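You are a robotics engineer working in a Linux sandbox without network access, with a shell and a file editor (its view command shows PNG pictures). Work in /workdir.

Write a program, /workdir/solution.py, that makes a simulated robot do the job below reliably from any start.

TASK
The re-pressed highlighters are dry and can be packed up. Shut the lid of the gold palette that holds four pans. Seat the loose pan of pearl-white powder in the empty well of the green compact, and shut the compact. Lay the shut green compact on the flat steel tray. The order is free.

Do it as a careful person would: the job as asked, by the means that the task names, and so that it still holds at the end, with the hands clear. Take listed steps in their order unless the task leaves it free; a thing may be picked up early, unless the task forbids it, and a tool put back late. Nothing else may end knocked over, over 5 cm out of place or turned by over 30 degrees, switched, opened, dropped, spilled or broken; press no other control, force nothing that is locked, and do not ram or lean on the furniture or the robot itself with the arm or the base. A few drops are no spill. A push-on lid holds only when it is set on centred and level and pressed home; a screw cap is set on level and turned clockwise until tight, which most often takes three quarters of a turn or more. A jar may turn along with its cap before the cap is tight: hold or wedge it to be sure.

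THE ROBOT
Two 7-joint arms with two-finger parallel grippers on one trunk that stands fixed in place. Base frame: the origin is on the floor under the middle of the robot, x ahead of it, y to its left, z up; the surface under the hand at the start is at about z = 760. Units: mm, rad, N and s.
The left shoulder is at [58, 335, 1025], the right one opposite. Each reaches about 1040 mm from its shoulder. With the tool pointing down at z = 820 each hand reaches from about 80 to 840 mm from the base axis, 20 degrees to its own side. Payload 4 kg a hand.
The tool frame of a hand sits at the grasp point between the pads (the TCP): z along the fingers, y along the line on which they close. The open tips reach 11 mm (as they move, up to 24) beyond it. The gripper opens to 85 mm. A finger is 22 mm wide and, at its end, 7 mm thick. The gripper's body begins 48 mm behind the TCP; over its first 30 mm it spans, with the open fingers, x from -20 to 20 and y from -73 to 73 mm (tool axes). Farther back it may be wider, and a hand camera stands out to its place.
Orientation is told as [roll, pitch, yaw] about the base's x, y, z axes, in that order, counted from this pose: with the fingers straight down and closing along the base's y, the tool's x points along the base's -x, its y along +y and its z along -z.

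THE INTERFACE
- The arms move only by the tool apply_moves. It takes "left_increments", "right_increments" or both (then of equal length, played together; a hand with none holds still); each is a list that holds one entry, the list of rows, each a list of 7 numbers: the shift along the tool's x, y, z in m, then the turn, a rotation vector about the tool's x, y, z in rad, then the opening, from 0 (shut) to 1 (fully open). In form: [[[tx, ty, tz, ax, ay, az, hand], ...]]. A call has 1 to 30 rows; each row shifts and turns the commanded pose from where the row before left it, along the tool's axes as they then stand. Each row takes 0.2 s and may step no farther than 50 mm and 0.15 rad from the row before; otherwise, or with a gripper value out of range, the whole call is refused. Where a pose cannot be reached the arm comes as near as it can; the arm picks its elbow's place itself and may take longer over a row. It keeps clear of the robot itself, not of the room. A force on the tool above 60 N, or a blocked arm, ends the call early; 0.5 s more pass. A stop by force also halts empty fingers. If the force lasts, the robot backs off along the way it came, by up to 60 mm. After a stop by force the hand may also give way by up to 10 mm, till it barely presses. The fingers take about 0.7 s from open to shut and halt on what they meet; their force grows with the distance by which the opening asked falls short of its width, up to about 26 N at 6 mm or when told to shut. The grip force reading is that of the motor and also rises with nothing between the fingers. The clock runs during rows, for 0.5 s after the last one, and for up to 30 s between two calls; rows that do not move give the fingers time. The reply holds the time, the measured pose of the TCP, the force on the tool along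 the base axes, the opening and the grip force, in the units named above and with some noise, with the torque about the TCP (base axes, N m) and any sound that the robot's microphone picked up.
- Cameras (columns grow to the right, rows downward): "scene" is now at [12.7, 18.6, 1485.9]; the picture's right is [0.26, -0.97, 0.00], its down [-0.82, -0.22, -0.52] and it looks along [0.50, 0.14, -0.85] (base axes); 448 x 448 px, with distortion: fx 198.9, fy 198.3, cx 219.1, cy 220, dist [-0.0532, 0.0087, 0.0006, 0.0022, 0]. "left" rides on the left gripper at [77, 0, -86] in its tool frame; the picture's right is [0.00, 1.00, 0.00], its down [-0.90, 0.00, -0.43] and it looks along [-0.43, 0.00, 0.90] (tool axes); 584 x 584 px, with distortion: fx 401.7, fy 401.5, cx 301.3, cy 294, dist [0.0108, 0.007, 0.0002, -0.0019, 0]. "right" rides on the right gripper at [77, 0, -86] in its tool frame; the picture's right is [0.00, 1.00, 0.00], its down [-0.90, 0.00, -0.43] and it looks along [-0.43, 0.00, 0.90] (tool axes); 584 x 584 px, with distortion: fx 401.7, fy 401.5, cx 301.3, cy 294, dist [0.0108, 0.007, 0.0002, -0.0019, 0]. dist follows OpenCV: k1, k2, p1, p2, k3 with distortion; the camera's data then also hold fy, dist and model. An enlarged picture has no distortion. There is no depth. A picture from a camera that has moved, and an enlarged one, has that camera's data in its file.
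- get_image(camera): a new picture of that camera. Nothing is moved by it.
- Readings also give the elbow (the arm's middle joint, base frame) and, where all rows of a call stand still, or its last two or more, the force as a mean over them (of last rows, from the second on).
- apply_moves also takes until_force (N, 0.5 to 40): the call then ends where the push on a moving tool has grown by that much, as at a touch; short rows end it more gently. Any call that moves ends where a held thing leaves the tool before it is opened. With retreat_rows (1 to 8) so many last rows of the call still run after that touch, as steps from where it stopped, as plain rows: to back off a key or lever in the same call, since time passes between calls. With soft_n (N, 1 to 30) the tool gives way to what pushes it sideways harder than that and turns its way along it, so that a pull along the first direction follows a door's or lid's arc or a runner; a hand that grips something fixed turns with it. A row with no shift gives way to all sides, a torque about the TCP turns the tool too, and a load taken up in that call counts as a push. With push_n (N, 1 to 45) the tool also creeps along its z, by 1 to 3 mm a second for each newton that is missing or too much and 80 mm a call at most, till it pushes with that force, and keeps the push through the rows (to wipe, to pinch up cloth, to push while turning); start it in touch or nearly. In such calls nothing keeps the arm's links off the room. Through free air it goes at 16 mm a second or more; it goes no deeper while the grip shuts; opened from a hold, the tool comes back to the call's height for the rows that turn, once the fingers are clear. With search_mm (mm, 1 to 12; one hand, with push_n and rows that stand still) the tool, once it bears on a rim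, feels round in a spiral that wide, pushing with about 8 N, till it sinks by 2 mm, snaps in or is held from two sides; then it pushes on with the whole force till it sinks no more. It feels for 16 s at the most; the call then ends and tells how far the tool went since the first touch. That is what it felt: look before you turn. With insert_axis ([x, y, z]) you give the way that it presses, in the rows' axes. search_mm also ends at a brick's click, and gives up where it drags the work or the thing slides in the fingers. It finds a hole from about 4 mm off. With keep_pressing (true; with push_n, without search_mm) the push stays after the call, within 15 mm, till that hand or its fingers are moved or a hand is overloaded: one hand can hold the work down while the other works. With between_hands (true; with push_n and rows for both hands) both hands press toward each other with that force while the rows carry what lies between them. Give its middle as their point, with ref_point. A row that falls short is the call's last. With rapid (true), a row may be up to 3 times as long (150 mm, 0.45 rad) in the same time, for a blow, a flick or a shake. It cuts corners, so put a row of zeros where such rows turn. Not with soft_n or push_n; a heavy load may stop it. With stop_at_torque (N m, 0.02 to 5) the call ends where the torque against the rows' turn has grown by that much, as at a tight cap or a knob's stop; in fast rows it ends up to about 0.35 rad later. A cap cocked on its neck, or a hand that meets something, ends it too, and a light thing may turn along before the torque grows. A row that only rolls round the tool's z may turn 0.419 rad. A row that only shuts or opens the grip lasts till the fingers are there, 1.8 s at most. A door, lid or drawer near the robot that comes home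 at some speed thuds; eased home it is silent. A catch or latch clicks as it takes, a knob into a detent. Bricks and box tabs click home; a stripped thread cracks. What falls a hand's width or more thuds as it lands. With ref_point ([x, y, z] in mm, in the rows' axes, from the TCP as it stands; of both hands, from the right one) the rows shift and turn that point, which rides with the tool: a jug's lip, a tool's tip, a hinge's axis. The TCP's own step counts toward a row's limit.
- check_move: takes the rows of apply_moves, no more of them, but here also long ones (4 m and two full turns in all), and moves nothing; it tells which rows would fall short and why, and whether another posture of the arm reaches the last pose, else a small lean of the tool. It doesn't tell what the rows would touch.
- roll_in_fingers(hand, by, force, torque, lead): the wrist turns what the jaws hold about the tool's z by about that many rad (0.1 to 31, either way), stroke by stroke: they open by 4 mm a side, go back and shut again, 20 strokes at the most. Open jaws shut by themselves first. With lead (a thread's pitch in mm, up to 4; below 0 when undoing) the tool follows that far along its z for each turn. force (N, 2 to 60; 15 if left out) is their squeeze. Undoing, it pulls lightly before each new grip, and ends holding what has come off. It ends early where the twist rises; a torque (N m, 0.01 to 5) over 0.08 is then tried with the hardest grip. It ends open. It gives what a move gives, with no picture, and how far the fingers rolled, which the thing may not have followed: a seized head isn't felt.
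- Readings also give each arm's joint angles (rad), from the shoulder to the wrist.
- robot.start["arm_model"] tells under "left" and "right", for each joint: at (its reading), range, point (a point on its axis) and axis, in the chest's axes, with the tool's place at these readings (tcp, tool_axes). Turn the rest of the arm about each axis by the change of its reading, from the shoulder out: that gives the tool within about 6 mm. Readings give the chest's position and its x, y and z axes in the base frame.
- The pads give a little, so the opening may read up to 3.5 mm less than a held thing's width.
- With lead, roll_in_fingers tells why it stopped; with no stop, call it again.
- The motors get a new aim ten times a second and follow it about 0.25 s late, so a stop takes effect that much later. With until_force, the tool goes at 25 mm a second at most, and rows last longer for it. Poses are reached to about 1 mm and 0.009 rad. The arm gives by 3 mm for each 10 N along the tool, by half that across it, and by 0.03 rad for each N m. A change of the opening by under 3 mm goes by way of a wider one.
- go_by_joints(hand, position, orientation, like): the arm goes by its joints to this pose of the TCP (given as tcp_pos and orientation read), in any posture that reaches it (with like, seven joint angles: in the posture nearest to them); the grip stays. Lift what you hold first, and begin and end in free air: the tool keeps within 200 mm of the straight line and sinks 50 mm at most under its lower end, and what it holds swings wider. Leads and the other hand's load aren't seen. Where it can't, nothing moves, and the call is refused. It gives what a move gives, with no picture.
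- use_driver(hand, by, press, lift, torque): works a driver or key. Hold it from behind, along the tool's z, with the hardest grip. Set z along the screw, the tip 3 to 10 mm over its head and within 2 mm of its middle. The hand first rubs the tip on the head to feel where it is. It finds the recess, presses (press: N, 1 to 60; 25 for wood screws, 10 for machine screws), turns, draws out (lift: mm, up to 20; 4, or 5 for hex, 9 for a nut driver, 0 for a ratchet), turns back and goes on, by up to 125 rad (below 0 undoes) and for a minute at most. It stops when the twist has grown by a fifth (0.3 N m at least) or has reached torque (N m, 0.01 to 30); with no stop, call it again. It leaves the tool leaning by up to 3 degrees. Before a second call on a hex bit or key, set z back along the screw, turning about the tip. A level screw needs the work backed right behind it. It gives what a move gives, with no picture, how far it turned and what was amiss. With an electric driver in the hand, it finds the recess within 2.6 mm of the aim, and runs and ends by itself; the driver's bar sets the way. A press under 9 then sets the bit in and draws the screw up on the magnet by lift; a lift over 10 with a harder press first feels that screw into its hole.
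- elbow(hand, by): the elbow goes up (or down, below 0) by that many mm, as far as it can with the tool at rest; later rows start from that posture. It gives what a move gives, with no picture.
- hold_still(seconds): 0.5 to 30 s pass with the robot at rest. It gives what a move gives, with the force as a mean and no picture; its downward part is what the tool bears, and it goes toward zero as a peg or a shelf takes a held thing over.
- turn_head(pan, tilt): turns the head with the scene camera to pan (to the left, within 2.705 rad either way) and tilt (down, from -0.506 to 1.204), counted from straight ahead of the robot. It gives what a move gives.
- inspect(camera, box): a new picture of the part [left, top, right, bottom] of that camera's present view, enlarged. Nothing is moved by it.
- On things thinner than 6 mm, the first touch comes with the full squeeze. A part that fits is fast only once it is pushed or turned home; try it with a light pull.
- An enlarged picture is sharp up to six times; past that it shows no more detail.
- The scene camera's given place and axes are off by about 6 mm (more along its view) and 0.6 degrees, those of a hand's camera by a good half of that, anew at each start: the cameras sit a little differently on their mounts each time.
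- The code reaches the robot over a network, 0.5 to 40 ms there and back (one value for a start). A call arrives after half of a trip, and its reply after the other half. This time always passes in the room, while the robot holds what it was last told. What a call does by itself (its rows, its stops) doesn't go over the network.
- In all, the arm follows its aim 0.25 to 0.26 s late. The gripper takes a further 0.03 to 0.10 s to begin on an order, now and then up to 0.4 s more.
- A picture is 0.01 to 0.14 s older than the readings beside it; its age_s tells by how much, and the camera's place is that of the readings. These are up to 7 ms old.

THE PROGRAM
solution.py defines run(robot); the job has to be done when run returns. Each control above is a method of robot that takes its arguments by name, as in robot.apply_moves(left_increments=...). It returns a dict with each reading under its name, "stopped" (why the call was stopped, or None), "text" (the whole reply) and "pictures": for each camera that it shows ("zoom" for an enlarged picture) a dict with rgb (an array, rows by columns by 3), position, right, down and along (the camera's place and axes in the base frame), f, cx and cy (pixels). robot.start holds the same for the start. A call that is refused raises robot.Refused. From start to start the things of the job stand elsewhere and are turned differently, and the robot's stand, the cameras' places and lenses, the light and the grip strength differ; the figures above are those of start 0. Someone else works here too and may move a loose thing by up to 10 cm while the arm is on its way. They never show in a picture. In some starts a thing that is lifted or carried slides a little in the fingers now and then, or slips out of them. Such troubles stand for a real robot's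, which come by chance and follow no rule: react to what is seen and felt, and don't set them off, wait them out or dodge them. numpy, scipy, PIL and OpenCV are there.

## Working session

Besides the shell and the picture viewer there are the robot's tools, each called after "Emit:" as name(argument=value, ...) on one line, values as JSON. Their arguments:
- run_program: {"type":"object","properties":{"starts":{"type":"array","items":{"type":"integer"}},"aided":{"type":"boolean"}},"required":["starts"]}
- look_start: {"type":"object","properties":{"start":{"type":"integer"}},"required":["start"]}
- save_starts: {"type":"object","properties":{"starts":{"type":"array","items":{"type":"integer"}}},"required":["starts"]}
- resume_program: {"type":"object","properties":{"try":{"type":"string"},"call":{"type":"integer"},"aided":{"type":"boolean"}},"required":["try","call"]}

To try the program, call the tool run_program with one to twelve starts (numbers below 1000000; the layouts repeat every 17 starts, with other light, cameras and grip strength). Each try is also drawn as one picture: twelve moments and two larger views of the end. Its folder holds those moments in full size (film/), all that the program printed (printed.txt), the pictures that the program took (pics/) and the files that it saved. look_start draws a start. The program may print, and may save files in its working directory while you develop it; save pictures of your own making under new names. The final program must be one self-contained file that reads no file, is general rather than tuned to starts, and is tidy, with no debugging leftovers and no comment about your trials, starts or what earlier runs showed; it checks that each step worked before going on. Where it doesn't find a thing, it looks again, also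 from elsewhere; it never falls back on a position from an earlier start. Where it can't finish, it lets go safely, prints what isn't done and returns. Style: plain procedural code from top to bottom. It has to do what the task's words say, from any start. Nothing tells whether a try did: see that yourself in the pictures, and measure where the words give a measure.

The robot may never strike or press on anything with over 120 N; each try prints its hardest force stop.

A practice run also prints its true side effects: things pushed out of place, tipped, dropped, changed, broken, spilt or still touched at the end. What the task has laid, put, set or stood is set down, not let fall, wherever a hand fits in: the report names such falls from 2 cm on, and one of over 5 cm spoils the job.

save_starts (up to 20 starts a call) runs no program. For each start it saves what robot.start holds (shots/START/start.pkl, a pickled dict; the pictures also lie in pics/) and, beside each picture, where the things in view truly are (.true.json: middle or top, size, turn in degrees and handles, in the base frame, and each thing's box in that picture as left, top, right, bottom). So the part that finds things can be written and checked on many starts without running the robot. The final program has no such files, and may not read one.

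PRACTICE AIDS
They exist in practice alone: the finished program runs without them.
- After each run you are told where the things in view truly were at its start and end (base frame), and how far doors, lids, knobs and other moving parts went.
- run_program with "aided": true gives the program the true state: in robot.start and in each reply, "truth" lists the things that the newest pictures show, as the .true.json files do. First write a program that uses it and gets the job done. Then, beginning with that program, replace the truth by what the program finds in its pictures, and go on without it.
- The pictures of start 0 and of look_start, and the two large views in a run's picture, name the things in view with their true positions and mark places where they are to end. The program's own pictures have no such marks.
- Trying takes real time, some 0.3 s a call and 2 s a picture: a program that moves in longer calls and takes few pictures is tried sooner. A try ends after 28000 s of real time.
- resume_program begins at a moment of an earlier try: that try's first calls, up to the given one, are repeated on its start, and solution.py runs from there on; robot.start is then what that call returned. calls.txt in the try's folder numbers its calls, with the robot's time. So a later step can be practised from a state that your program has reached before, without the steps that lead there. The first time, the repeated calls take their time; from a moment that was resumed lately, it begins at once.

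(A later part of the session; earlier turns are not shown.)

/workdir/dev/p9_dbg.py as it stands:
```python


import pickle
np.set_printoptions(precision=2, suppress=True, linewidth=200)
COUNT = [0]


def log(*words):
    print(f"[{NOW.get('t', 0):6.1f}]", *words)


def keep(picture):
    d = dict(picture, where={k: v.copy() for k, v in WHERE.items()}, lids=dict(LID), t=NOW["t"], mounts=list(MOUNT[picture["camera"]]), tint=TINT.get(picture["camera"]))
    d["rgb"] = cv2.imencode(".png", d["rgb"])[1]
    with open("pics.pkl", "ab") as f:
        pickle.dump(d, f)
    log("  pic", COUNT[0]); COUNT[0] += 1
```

```bash
cd /workdir/dev; cat build.sh; cat p0_head.py; cat p1_vis.py
```

```text
#!/bin/bash
cd /workdir/dev
if [ "$1" = final ]; then
  cat p0_head.py p1_vis.py p2_edge.py p3_move.py p4_job.py | grep -v '#D$' > ../solution.py
else
  cat p0_head.py p1_vis.py p2_edge.py p3_move.py p4_job.py p9_dbg.py > ../solution.py
fi
python3 -m py_compile ../solution.py && wc -l ../solution.py
"""Packs up the highlighters: shuts the gold palette, seats the pearl pan in the green
compact, shuts the compact and lays it on the steel tray.

Lengths are in mm, angles in rad, places in the base frame. A thing's place is an array
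(x, y, z of its foot, yaw). In its own frame y runs along its long side and x points at
its hinge, so a hand with the same yaw closes along the long side and has its camera in
front of the lid.
"""
import cv2
import numpy as np
from scipy.optimize import least_squares
from scipy.spatial.transform import Rotation

TABLE = 760.0
CLEAR = 925.0    # at this height the hands swing over everything on the table
CARRY = 15.0     # how far above the table the fingertips carry things
OPEN = 85.3
UP = np.array([0.0, 0.0, 1.0])
SIDE = {"left": 1, "right": -1}
GREY, DARK, WHITE = (0.3, 0.4, 0.3), (-0.3, -0.4, -0.3), (0, 0, 1)

# size: the body's x, y, z. foot: how far above the table it stands.
# hinge: its x and z. lid: its length and thickness. open: its angle when wide open.
THINGS = {
    "pan": {"size": (28, 49, 4), "foot": 0},
    "tray": {"size": (110, 170, 8), "foot": 0},
    "compact": {"size": (50, 72, 8), "foot": 0, "hinge": (26.5, 8), "lid": (51.5, 5.2), "open": 1.92},
    "palette": {"size": (66, 127, 8), "foot": 5, "hinge": (33, 8), "lid": (66, 5.5), "open": 1.83},
}
POWDER = (27.0, 48.0, 4.0)    # the powder's face in the pan: x, y and height
WELL = (30.6, 51.6, 8.0)      # the well's mouth in the compact: x, y and height

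ARM = {}      # each arm's geometry
NOW = {}      # the newest readings
AIM = {}      # each hand's commanded position and axes
GRIP = {}     # each hand's commanded opening
TINT = {}     # the colour of the bare table in each camera
MOUNT = {}    # estimates of each hand camera's shift and turn on its mount
WHERE = {}    # where each thing was last seen
LID = {}      # each lid's angle when it was last seen
MAP = {}      # the head camera's plan of the table


# ---------------------------------------------------------------- geometry

def turn(vector):
    return cv2.Rodrigues(np.asarray(vector, float))[0]


def rotation_vector(matrix):
    return Rotation.from_matrix(matrix).as_rotvec()


def wrap(angle):
    return (angle + np.pi) % (2 * np.pi) - np.pi


def heading(yaw):
    return np.array([np.cos(yaw), np.sin(yaw), 0.0])


def downward(yaw, lean=0.0, toward=0.0):
    """Tool axes with the fingers down, their tips swung by lean in the direction toward."""
    return turn(heading(toward - np.pi / 2) * lean) @ turn(UP * yaw) @ np.diag([-1.0, 1.0, -1.0])


def to_world(place, points):
    return np.asarray(points, float) @ turn(UP * place[3]).T + place[:3]


def to_local(place, points):
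    return (np.asarray(points, float) - place[:3]) @ turn(UP * place[3])


def distance(a, b):
    return float(np.hypot(a[0] - b[0], a[1] - b[1]))


def corners(xs, ys, zs):
    return np.array([[x, y, z] for x in xs for y in ys for z in zs], float)


def on_lid(name, angle, points):
    """Points given as (from the hinge, along it, out of the inner face) in the thing's frame."""
    x, z = THINGS[name]["hinge"]
    c, s = np.cos(angle), np.sin(angle)
    return np.asarray(points, float) @ np.array([[-c, 0, s], [0, 1, 0], [s, 0, c]]) + [x, 0, z]


def tip_reach(gap):
    """How far the fingertips stand out beyond the TCP at this opening."""
    return np.sqrt(57.15 ** 2 - (gap / 2 - 6.4) ** 2) - 33.0


# ---------------------------------------------------------------- finding things in pictures

def project(picture, points):
    q = (np.asarray(points, float) - picture["position"]) @ picture["axes"]
    depth = np.maximum(q[..., 2], 1.0)
    x, y = q[..., 0] / depth, q[..., 1] / depth
    k1, k2, p1, p2, k3 = picture.get("dist", np.zeros(5))
    r = np.minimum(x * x + y * y, 4.0)
    bend = 1 + r * (k1 + r * (k2 + r * k3))
    u = x * bend + 2 * p1 * x * y + p2 * (r + 2 * x * x)
    v = y * bend + p1 * (r + 2 * y * y) + 2 * p2 * x * y
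    return np.stack([picture["f"] * u + picture["cx"],
                     picture.get("fy", picture["f"]) * v + picture["cy"]], -1)


def remounted(picture, mount):
    """The picture with its camera shifted and turned, in its own axes, by mount."""
    return dict(picture, position=picture["position"] + picture["axes"] @ mount[:3],
                axes=picture["axes"] @ turn(mount[3:]))


def sample(image, uv):
    uv = np.clip(uv, -1e4, 1e4).astype(np.float32)
    return cv2.remap(image, uv[..., 0], uv[..., 1], cv2.INTER_LINEAR, borderMode=cv2.BORDER_REPLICATE)


def visible(picture, points):
    """Which points lie in the picture, hidden neither by the fingers nor by what they hold."""
    uv = project(picture, points)
    seen = (uv > 1).all(-1) & (uv < np.array(picture["rgb"].shape[1::-1]) - 2).all(-1)
    if "tool" in picture:
        position, axes = picture["tool"]
        eye = (picture["position"] - position) @ axes
        ray = (points - picture["position"]) @ axes
        tips = eye + ray * ((tip_reach(picture["gap"]) - eye[2]) / np.maximum(ray[..., 2:], 1.0))
        x, y = tips[..., 0], abs(tips[..., 1])
        y_at_pads = y * np.minimum(1.0, (eye[0] + 11) / np.maximum(eye[0] - x, 1.0))
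        seen &= (x > 12.5) | ((y_at_pads < picture["gap"] / 2 - 0.5) & (x > -65))
    if "held" in picture:
        cover = np.zeros(picture["rgb"].shape[:2], np.uint8)
        cv2.fillConvexPoly(cover, cv2.convexHull(project(picture, picture["held"]).astype(np.int32)), 1)
        seen &= sample(cover, uv.reshape(len(uv), -1, 2)).reshape(seen.shape) == 0
    return seen


def unmasked(picture):
    return {key: value for key, value in picture.items() if key not in ("tool", "held")}


def shades(rgb, tint):
    """Brightness, green over red and blue over green, as logarithms; the table's colour is zero."""
    light = np.log(rgb.astype(np.float32) + 6)
    return (light.mean(-1), light[..., 1] - light[..., 0] - np.float32(tint[0]),
            light[..., 2] - light[..., 1] - np.float32(tint[1]))


def plan_view(pictures, middle, half, scale, z=TABLE + 4):
    """Pictures from one camera place, laid flat on the level z: rows run along x, columns along y."""
    origin = np.asarray(middle[:2], float) - half
    counts = (2 * np.broadcast_to(half, 2) / scale).astype(int)
    x, y = np.meshgrid(origin[0] + scale * np.arange(counts[0]),
                       origin[1] + scale * np.arange(counts[1]), indexing="ij")
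    points = np.stack([x, y, np.full_like(x, z)], -1)
    rgb, seen = np.zeros(points.shape, np.uint8), np.zeros(x.shape, bool)
    for picture in pictures:
        shown = visible(picture, points)
        rgb[shown] = sample(cv2.GaussianBlur(picture["rgb"], (0, 0), 0.7), project(picture, points))[shown]
        seen |= shown
    bright, cool, blue = shades(rgb, TINT.get(pictures[0]["camera"], (0, 0)))
    bare = seen & (abs(cool) < 0.07) & (abs(blue) < 0.06)
    if seen.any():
        bright -= np.median(bright[bare if bare.sum() > 0.05 * seen.sum() else seen])
    return {"origin": origin, "scale": scale, "z": z, "eye": pictures[0]["position"],
            "seen": seen, "bare": bare, "bright": bright, "cool": cool, "blue": blue}


def learn_tint(pictures):
    """Takes the table's colour from the strip of it that lies in front of the robot."""
    TINT.pop(pictures[0]["camera"], None)
    view = plan_view(pictures, (530, 0), np.array([100, 600]), 3)
    warm = view["seen"] & (view["cool"] < -0.08)
    if warm.sum() > 300:
        TINT[pictures[0]["camera"]] = (np.median(view["cool"][warm]), np.median(view["blue"][warm]))


def ramp(values, zero, one):
    return np.clip((values - zero) / (one - zero), 0, 1)


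def likeness(view, name):
    """How much each spot of a plan view has the thing's colour: 1 yes, -1 no, 0 unseen."""
    bright, cool, blue = view["bright"], view["cool"], view["blue"]
    if name == "compact":
        like = ramp(cool - 0.1 * np.maximum(bright, 0), 0.21, 0.31) * ramp(blue, -0.15, -0.05)
    elif name == "pan":
        like = ramp(cool, 0.03, 0.09) * ramp(cool, 0.34, 0.27) * ramp(bright, 0.05, 0.25) * ramp(blue, -0.02, 0.02)
    elif name == "tray":
        like = ramp(cool, 0.06, 0.12) * ramp(blue, 0.02, 0.07) * ramp(blue, 0.45, 0.3) * ramp(bright, -0.7, -0.3)
        like *= 1 - 0.6 * ramp(cool - blue, 0.12, 0.17) * ramp(bright, 0.55, 0.4)
    else:
        like = ramp(blue, 0.0, -0.07) * ramp(cool, 0.33, 0.23)
    return ((2 * like - 1) * view["seen"]).astype(np.float32)


def stencil(view, name, place, lid, half):
    """The thing's silhouette on the plan as weights: inside +, a band round it -, the mirror 0."""
    thing, eye, scale = THINGS[name], view["eye"], view["scale"]
    depth, width, height = thing["size"]

    def filled(points):
        p = to_world(place, points)
        flat = eye[:2] + (p[:, :2] - eye[:2]) * (eye[2] - view["z"]) / (eye[2] - p[:, 2:])
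        cells = ((flat - place[:2]) / scale + half)[:, ::-1]
        mask = np.zeros((2 * half + 1, 2 * half + 1), np.uint8)
        return cv2.fillConvexPoly(mask, cv2.convexHull((cells * 16).astype(np.int32)), 1, shift=4)

    body = filled(corners((-depth / 2, depth / 2), (-width / 2, width / 2), (0, height)))
    whole, mirror = body, 0
    if "lid" in thing:
        length, thick = thing["lid"]
        whole = body | filled(on_lid(name, lid, corners((1, length), (-width / 2, width / 2), (0, thick))))
        foot, outward = to_world(place, on_lid(name, lid, [[0, 0, 0], [0, 0, 1]]))
        if (eye - foot) @ (outward - foot) < 0:
            mirror = filled(on_lid(name, lid, corners((4, length - 4), (3 - width / 2, width / 2 - 3), (0,))))
    disc = cv2.getStructuringElement(cv2.MORPH_ELLIPSE, (2 * int(round(6 / scale)) + 1,) * 2)
    inside = whole & (1 - mirror)
    border = inside & (1 - cv2.erode(whole, disc))
    band = cv2.dilate(whole, disc) - whole
    return sum(share * part.astype(np.float32) / max(int(part.sum()), 1)
               for share, part in ((0.25, inside), (0.25, border), (-0.5, band)))


def best_match(view, like, name, place, yaws, lids, reach):
    """The best (score, place, lid angle) within reach of a place, among these yaws and lid angles."""
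    scale = view["scale"]
    half = int((np.hypot(*THINGS[name]["size"][:2]) / 2 + (85 if "lid" in THINGS[name] else 15)) / scale)
    slack = int(np.ceil(reach / scale))
    cell = np.round((place[:2] - view["origin"]) / scale)
    shift = np.float32([[1, 0, half + slack - cell[1]], [0, 1, half + slack - cell[0]]])
    patch = cv2.warpAffine(like, shift, (2 * (half + slack) + 1,) * 2, flags=cv2.INTER_NEAREST)
    best = (-1.0, place, lids[0])
    for lid in lids:
        for yaw in yaws:
            weights = stencil(view, name, np.r_[place[:3], yaw], lid, half)
            _, score, _, (column, row) = cv2.minMaxLoc(cv2.matchTemplate(patch, weights, cv2.TM_CCORR))
            if score > best[0]:
                xy = view["origin"] + (cell + (row - slack, column - slack)) * scale
                best = (score, np.r_[xy, place[2], wrap(yaw)], lid)
    return best


def detect(view, name, lids=None):
    """Searches a plan view for a thing and gives the best (score, place, lid angle)."""
    thing, scale = THINGS[name], view["scale"]
    lids = lids or ((thing["open"], 1.1, 0.0) if "lid" in thing else (0.0,))
    like = likeness(view, name)
    size = np.sqrt(thing["size"][0] * thing["size"][1])
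    mass = np.maximum(like, 0)
    peaks = (cv2.blur(mass, (int(0.8 * size / scale),) * 2)
             - 0.8 * cv2.blur(mass, (int(2.2 * size / scale),) * 2))
    rough = []
    for _ in range(8 if name == "pan" else 3):
        _, strength, _, (column, row) = cv2.minMaxLoc(peaks)
        if strength < 0.1:
            break
        cv2.circle(peaks, (column, row), int(size / scale), 0, -1)
        seed = np.r_[view["origin"] + np.array([row, column]) * scale, TABLE + thing["foot"], 0]
        for lid in lids:
            for yaws in np.linspace(0, 2 * np.pi, 32, endpoint=False).reshape(4, 8)[:4 if lid else 2]:
                rough.append(best_match(view, like, name, seed, yaws, (lid,), 0.8 * size))
    best = (-1.0, None, 0.0)
    for score, place, lid in sorted(rough, key=lambda match: -match[0])[:5]:
        for step in (0.07, 0.03, 0.012):
            score, place, lid = best_match(view, like, name, place, place[3] + step * np.arange(-2, 3), (lid,), 10)
            if lid:
                score, place, lid = best_match(view, like, name, place, place[3:], lid + step * np.arange(-4, 5, 2), 10)
        best = max(best, (score, place, lid), key=lambda match: match[0])
    return best
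```

```bash
cd /workdir/dev; cat p2_edge.py; cat p3_move.py
```

```text
# ---------------------------------------------------------------- measuring by edges

def edge(start, end, rising, mix=GREY):
    """A straight edge across which this mix of red, green and blue grows in the direction rising."""
    return np.array(start, float), np.array(end, float), np.array(rising, float), np.array(mix, float)


def rectangle(depth, width, z, mix, corner=3.0):
    """The four sides of a level rectangle that has more of this mix inside than outside."""
    x, y = depth / 2, width / 2
    return ([edge((s * x, corner - y, z), (s * x, y - corner, z), (-s, 0, 0), mix) for s in (-1, 1)]
            + [edge((corner - x, s * y, z), (x - corner, s * y, z), (0, -s, 0), mix) for s in (-1, 1)])


def find_edges(picture, rgb, edges, position, axes, reach):
    """Looks across short pieces of the edges, reach mm to each side, for the steepest rise.

    Gives one row for each piece in view: the model's point, the pixel found, the direction
    of the search and the rise's strength.
    """
    rows = []
    for start, end, rising, mix in edges:
        pieces = max(2, int(np.linalg.norm(end - start) / 4))
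        local = start + np.linspace(0, 1, pieces * 7).reshape(pieces, 7, 1) * (end - start)
        points = local @ axes.T + position
        uv = project(picture, points)
        along = (uv[-1, -1] - uv[0, 0]) / np.linalg.norm(uv[-1, -1] - uv[0, 0])
        across = np.array([-along[1], along[0]])
        across *= np.sign(across @ (project(picture, points[0, 0] + axes @ rising) - uv[0, 0]))
        span = int(reach * picture["f"] / np.linalg.norm(points[0, 0] - picture["position"])) + 4
        offsets = np.arange(-span, span + 1)
        for piece in np.flatnonzero(visible(picture, points).all(1)):
            profile = sample(rgb, uv[piece, :, None] + offsets[:, None] * across).mean(0)
            slope = np.gradient(profile @ mix)
            strength = slope / (profile.mean(1) + 6)
            k = 2 + np.argmax((strength * (1 - 0.4 * (offsets / span) ** 2))[2:-3])
            k += np.argmax(slope[k - 1:k + 3]) - 1
            bend = min(slope[k - 1] - 2 * slope[k] + slope[k + 1], -1e-9)
            exact = offsets[k] + np.clip(0.5 * (slope[k - 1] - slope[k + 1]) / bend, -1, 1)
            rows.append(np.r_[local[piece, 3], uv[piece, 3] + exact * across, across, strength[k]])
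    return np.array(rows).reshape(-1, 8)


def fit_edges(picture, edges, position, axes, leeway, reaches):
    """Shifts and turns a model, by about leeway in its own axes, onto the picture's edges.

    Gives its position, its axes and the share of the pieces in view that then lie on an edge.
    """
    rgb = cv2.GaussianBlur(picture["rgb"].astype(np.float32), (0, 0), 1.0)
    leeway, change = np.array(leeway, float), np.zeros(6)
    per_mm = picture["f"] / np.linalg.norm(position + axes @ edges[0][0] - picture["position"])

    def moved(change):
        return position + axes @ (change * leeway)[:3], axes @ turn((change * leeway)[3:])

    def misses(change, found):
        p, r = moved(change)
        return ((project(picture, found[:, :3] @ r.T + p) - found[:, 3:5]) * found[:, 5:7]).sum(1) / per_mm

    for reach in reaches:
        found = find_edges(picture, rgb, edges, *moved(change), reach)
        clear = found[found[:, 7] > 0.012]
        if len(clear) < 8:
            return position, axes, 0.0
        change = least_squares(lambda c: np.r_[misses(c, clear) / (0.15 * reach), c / 3], change, loss="cauchy").x
    return (*moved(change), (abs(misses(change, clear)) < 0.45).sum() / len(found))


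def calibrate(picture):
    """Finds the camera's true place on its mount from the outline of the open fingertips."""
    position, axes = picture["tool"]
    y, z = picture["gap"] / 2, tip_reach(picture["gap"])
    outline, seams = [], []
    for s in (-1, 1):
        outline += [edge((-11, s * y, z - 7), (-11, s * y, z - 28), (-1, 0, 0)),
                    edge((-6, s * y, z - 0.5), (6, s * y, z - 0.5), (0, 0, 1)),
                    edge((10.5, s * (y + 1), z - 3.5), (10.5, s * (y + 6), z - 3.5), (0, 0, 1))]
        seams.append(edge((11, s * (y + 1.4), z - 7), (11, s * (y + 1.4), z - 34), (0, s, 0)))
    plain = unmasked(picture)
    seen, turned, _ = fit_edges(plain, outline, position, axes, [4, 4, 4, 0.002, 0.002, 0.002], (10, 4, 2))
    seen, turned, share = fit_edges(plain, outline + seams, seen, turned, [4, 4, 4, 0.006, 0.006, 0.006], (2, 1, 1))
    back = axes @ turned.T
    shift = position + back @ (picture["position"] - seen) - picture["position"]
    mount = np.r_[shift, rotation_vector(back)].reshape(2, 3) @ picture["axes"]
    return mount.ravel(), share


# ---------------------------------------------------------------- what the arms can reach

def read_arms(start):
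    chest, origin = np.array(start["chest axes"]).T, np.array(start["chest position"])
    for hand in SIDE:
        model = start["arm_model"][hand]
        low, high = np.array(model["range"]).T
        axis = np.array(model["axis"]) @ chest.T
        ARM[hand] = {"at": np.array(model["at"]), "low": low, "high": high,
                     "point": np.array(model["point"]) @ chest.T + origin,
                     "axis": axis / np.linalg.norm(axis, axis=1, keepdims=True),
                     "tcp": chest @ model["tcp"] + origin, "axes": chest @ np.array(model["tool_axes"]).T}


def shoulder(hand):
    return ARM[hand]["point"][1]


def bearing(hand, point):
    return np.arctan2(point[1] - shoulder(hand)[1], point[0] - shoulder(hand)[0])


def nearest_first(point):
    return sorted(SIDE, key=lambda hand: distance(shoulder(hand), point))


def forward(hand, joints):
    """The tool's position and axes at these joint angles, and each joint's point and axis."""
    arm, rotation, shift, points, pivots = ARM[hand], np.eye(3), np.zeros(3), [], []
    for point, axis, angle in zip(arm["point"], arm["axis"], joints - arm["at"]):
        points.append(rotation @ point + shift)
        pivots.append(rotation @ axis)
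        rotation = rotation @ turn(axis * angle)
        shift = points[-1] - rotation @ point
    return rotation @ arm["tcp"] + shift, rotation @ arm["axes"], np.array(points), np.array(pivots)


def solve(hand, position, axes, joints):
    """Joint angles for a pose, near the given ones and elbow up, and the least room that a joint has left."""
    low, high = ARM[hand]["low"], ARM[hand]["high"]
    upright = np.array([0, 0, 0.08, 0, 0, 0, 0])
    for _ in range(60):
        tcp, tool, points, pivots = forward(hand, joints)
        miss = np.r_[(position - tcp) / 300, rotation_vector(axes @ tool.T)]
        jacobian = np.vstack([np.cross(pivots, tcp - points).T / 300, pivots.T])
        over = joints - np.clip(joints, low + 0.45, high - 0.45)
        step = np.linalg.solve(1e3 * jacobian.T @ jacobian + np.diag(0.05 + upright + (over != 0)),
                               1e3 * jacobian.T @ miss - over - upright * joints)
        joints = joints + step * min(1, 0.4 / max(abs(step).max(), 1e-9))
        if abs(step).max() < 4e-3:
            break
    return joints, min((high - joints).min(), (joints - low).min()) if np.linalg.norm(miss) < 0.01 else -1.0


def best_posture(hand, poses):
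    """The posture in which to begin a row of poses, as (least room of any joint on the way, joint angles)."""
    if max(distance(position - 290 * axes[:, 2], shoulder(hand)) for position, axes in poses) > 800:
        return -1.0, None
    seed = np.array([0, 0.7, 0, 1.5, 0, 0.9, 0])
    tcp, _, _, pivots = forward(hand, seed)
    seed[0] = (bearing(hand, poses[0][0]) - bearing(hand, tcp)) * pivots[0, 2]
    _, tool, _, pivots = forward(hand, seed)
    quaternion = Rotation.from_matrix(poses[0][1] @ tool.T).as_quat()
    roll = wrap(2 * np.arctan2(quaternion[:3] @ pivots[6], quaternion[3]))
    best = (-1.0, None)
    for seed[6] in [roll] + [roll - np.sign(roll) * 2 * np.pi] * int(abs(roll) > 2.4):
        first, room = solve(hand, *poses[0], seed)
        joints = first
        for position, axes in poses[1:]:
            if room > 0:
                joints, left = solve(hand, position, axes, joints)
                room = min(room, left)
        best = max(best, (room, first), key=lambda posture: posture[0])
    return best


def choose(options):
    """Of (hand, poses), best liked first, the first that the arm does with ease: (hand, poses, joints) or None."""
    least, plan = 0.05, None
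    for hand, poses in options:
        room, joints = best_posture(hand, poses)
        if room > least:
            least, plan = room, (hand, poses, joints)
        if room > 0.35:
            break
    log("choose", plan and plan[0], round(least, 2), plan and plan[2].round(2))  #D
    return plan


# ---------------------------------------------------------------- moving

def note(reply):
    NOW.update(reply)
    if reply.get("stopped") or reply.get("heard"): log("  stopped", reply.get("stopped"), reply.get("heard"))  #D
    return reply.get("stopped")


def pose(hand):
    tilt = Rotation.from_euler("xyz", NOW[hand + "_orientation"]).as_matrix()
    return np.array(NOW[hand + "_tcp_pos"], float), tilt @ downward(0)


def gap(hand):
    return NOW[hand + "_finger_gap"]


def tips_level(hand):
    """The height of the fingertips' lowest edge."""
    position, axes = pose(hand)
    return position[2] + tip_reach(gap(hand)) * axes[2, 2] - 11 * abs(axes[2, 0]) * (axes[2, 2] > -0.99)


def move(robot, hand, poses, step=30, **options):
    """Takes the tool through the poses in straight lines; gives the reason if it was stopped."""
    position, axes = AIM[hand]
    opening, rows = min(GRIP[hand] / OPEN, 1.0), []
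    for goal, turned in poses:
        twist = rotation_vector(axes.T @ turned)
        count = int(max(1, np.ceil(np.linalg.norm(goal - position) / step), np.ceil(np.linalg.norm(twist) / 0.1)))
        for _ in range(count):
            rows.append([*(axes.T @ (goal - position) / count / 1000), *(twist / count), opening])
            axes = axes @ turn(twist / count)
        position, axes = goal, turned
    rows.append([0, 0, 0, 0, 0, 0, opening])
    for first in range(0, len(rows), 30):
        part = np.array(rows[first:first + 30], float).tolist()
        stopped = note(robot.apply_moves(**{hand + "_increments": [part]}, **options))
        if stopped:
            break
    astray = stopped or np.linalg.norm(pose(hand)[0] - position) > 4
    if astray and not stopped: log("  ASTRAY", pose(hand)[0], position, NOW[hand + "_joint angles"])  #D
    AIM[hand] = pose(hand) if astray else (position, axes)
    return stopped


def shift(robot, hand, by, step=30, **options):
    return move(robot, hand, [(AIM[hand][0] + by, AIM[hand][1])], step, **options)


def grip(robot, hand, opening):
    GRIP[hand] = opening
    shift(robot, hand, np.zeros(3))


def settle(robot, hand, position, axes):
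    """Edges the tool up to a pose until the readings agree with it."""
    for _ in range(6):
        here, turned = pose(hand)
        if distance(here, position) < 0.3 and abs(here[2] - position[2]) < 0.5 and \
                np.linalg.norm(rotation_vector(axes @ turned.T)) < 0.008:
            break
        move(robot, hand, [(AIM[hand][0] + 0.8 * (position - here), axes @ turned.T @ AIM[hand][1])], 5)
    log("  settled", _, (pose(hand)[0] - position).round(2), rotation_vector(axes @ pose(hand)[1].T).round(3))  #D


def touch_down(robot, hand, lowest, force=2):
    """Lowers the hand till it touches or its fingertips are at the lowest level; gives their level."""
    shift(robot, hand, UP * min(0, lowest - tips_level(hand)), 1, until_force=force)
    log("  touch", round(tips_level(hand), 2), NOW[hand + "_ft_force"])  #D
    return tips_level(hand)


def rise(robot, hand):
    if AIM[hand][0][2] < CLEAR - 5:
        shift(robot, hand, UP * (CLEAR - AIM[hand][0][2]))


def swing_over(robot, hand, position, axes, joints):
    """Lifts the empty hand clear of the table and swings it to a pose up there."""
    rise(robot, hand)
    orientation = Rotation.from_matrix(axes @ downward(0).T).as_euler("xyz")
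    like = np.clip(solve(hand, position, axes, joints)[0], ARM[hand]["low"], ARM[hand]["high"])
    try:
        note(robot.go_by_joints(hand=hand, position=position.tolist(), orientation=orientation.tolist(),
                                like=like.tolist()))
        AIM[hand] = pose(hand)
    except robot.Refused as refusal:
        log("  REFUSED", refusal)  #D
        move(robot, hand, [(position, axes)])


def park(robot, hand):
    position = np.array([330.0, SIDE[hand] * 600.0, 1000.0])
    axes = downward(bearing(hand, position) + np.pi)
    if distance(pose(hand)[0], position) > 20:
        swing_over(robot, hand, position, axes, best_posture(hand, [(position, axes)])[1])


def travel(robot, hand, position, axes, joints):
    """Brings the empty hand down to a pose from above, open, with the other hand out of the way."""
    park(robot, "left" if hand == "right" else "right")
    swing_over(robot, hand, np.r_[position[:2], max(position[2], CLEAR)], axes, joints)
    GRIP[hand] = OPEN
    move(robot, hand, [(position, axes)])


# ---------------------------------------------------------------- looking

def prepared(picture, camera):
    picture = dict(picture, camera=camera, position=np.array(picture["position"], float),
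                   axes=np.array([picture[key] for key in ("right", "down", "along")], float).T)
    if camera in SIDE:
        picture.update(tool=pose(camera), gap=gap(camera))
    return picture


def corrected(picture):
    mounts = MOUNT[picture["camera"]]
    return remounted(picture, np.median(mounts, axis=0)) if mounts else picture


def take(robot, hand):
    """A hand camera's picture; the first few with open fingers also calibrate the camera."""
    picture = prepared(robot.get_image(camera=hand)["pictures"][hand], hand)
    if len(MOUNT[hand]) < 5 and gap(hand) > OPEN - 2:
        mount, share = calibrate(picture)
        log("  mount", hand, (mount * [1, 1, 1, 100, 100, 100]).round(2), round(share, 2))  #D
        if share > 0.8:
            MOUNT[hand].append(mount)
    if hand not in TINT:
        learn_tint([picture])
    keep(picture)  #D
    return corrected(picture)


def close_up(robot, picture, point, radius):
    """An enlarged picture of what lies within radius of a point in a hand camera's present view."""
    size, hand = picture["rgb"].shape[0], picture["camera"]
    half = int(np.clip(radius * picture["f"] / np.linalg.norm(point - picture["position"]), 50, size / 2 - 1))
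    u, v = np.clip(project(picture, point), half, size - half).astype(int).tolist()
    reply = robot.inspect(camera=hand, box=[u - half, v - half, u + half, v + half])
    keep(prepared(reply["pictures"]["zoom"], hand))  #D
    return corrected(prepared(reply["pictures"]["zoom"], hand))


def survey(robot):
    """Parks both hands and maps the table with the head camera."""
    for hand in SIDE:
        park(robot, hand)
    note(robot.turn_head(pan=0.0, tilt=0.92))
    pictures = [prepared(robot.get_image(camera="scene")["pictures"]["scene"], "scene")]
    for left in (60, 160, 260):
        reply = robot.inspect(camera="scene", box=[left, 140, left + 130, 270])
        pictures.append(prepared(reply["pictures"]["zoom"], "scene"))
    learn_tint(pictures)
    MAP.update(plan_view(pictures, (640, 0), np.array([340, 700]), 2.0))


def look_at(robot, point, swing):
    """Looks down on a point from beyond it, or from as far round it as swing says; None if out of reach."""
    options = []
    for lean in (0.0, 0.35, 0.7):
        for hand in nearest_first(point):
            axes = downward(bearing(hand, point) + np.pi + swing, lean, bearing(hand, point))
            options.append((hand, [(np.r_[point[:2], TABLE] - axes @ (-35, 0, 180), axes)]))
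    plan = choose(options)
    if plan:
        hand, poses, joints = plan
        travel(robot, hand, *poses[0], joints)
        return take(robot, hand)


def spot(robot, name, point, swing=0.0):
    """Looks for a thing round a point, and again from other sides if the view leaves doubt."""
    for further in (0.0, 1.5, -1.5):
        picture = look_at(robot, point, swing + further)
        if picture is None:
            return False
        score, place, lid = detect(plan_view([picture], point, 240, 1.5), name)
        log("spot", name, round(score, 2), None if place is None else place.round(2), round(lid, 2))  #D
        if score < 0.4:
            return False
        if score > 0.62 and distance(place, point) < 70:
            WHERE[name], LID[name] = place, lid
            return True
        point = place
    return False


def find(robot, name):
    """Looks for a thing where it was, then with the head, then with the hands all over the table."""
    if name in WHERE:
        if spot(robot, name, WHERE[name]):
            return
        survey(robot)
    score, place, _ = detect(MAP, name)
    log("map", name, round(score, 2), None if place is None else place.round(2))  #D
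    hints = [(place, 0.0)] if score > 0.3 else []
    if name == "pan":
        hints.insert(int(score > 0.6), (WHERE["compact"], 1.5))
        hints.insert(int(score > 0.6), (WHERE["compact"], -1.5))
    hints += [((x, y), 0.0) for x in (500, 720) for y in (0, -240, 240, -480, 480)]
    if not any(spot(robot, name, point, swing) for point, swing in hints):
        raise RuntimeError(f"the {name} was not found")
```

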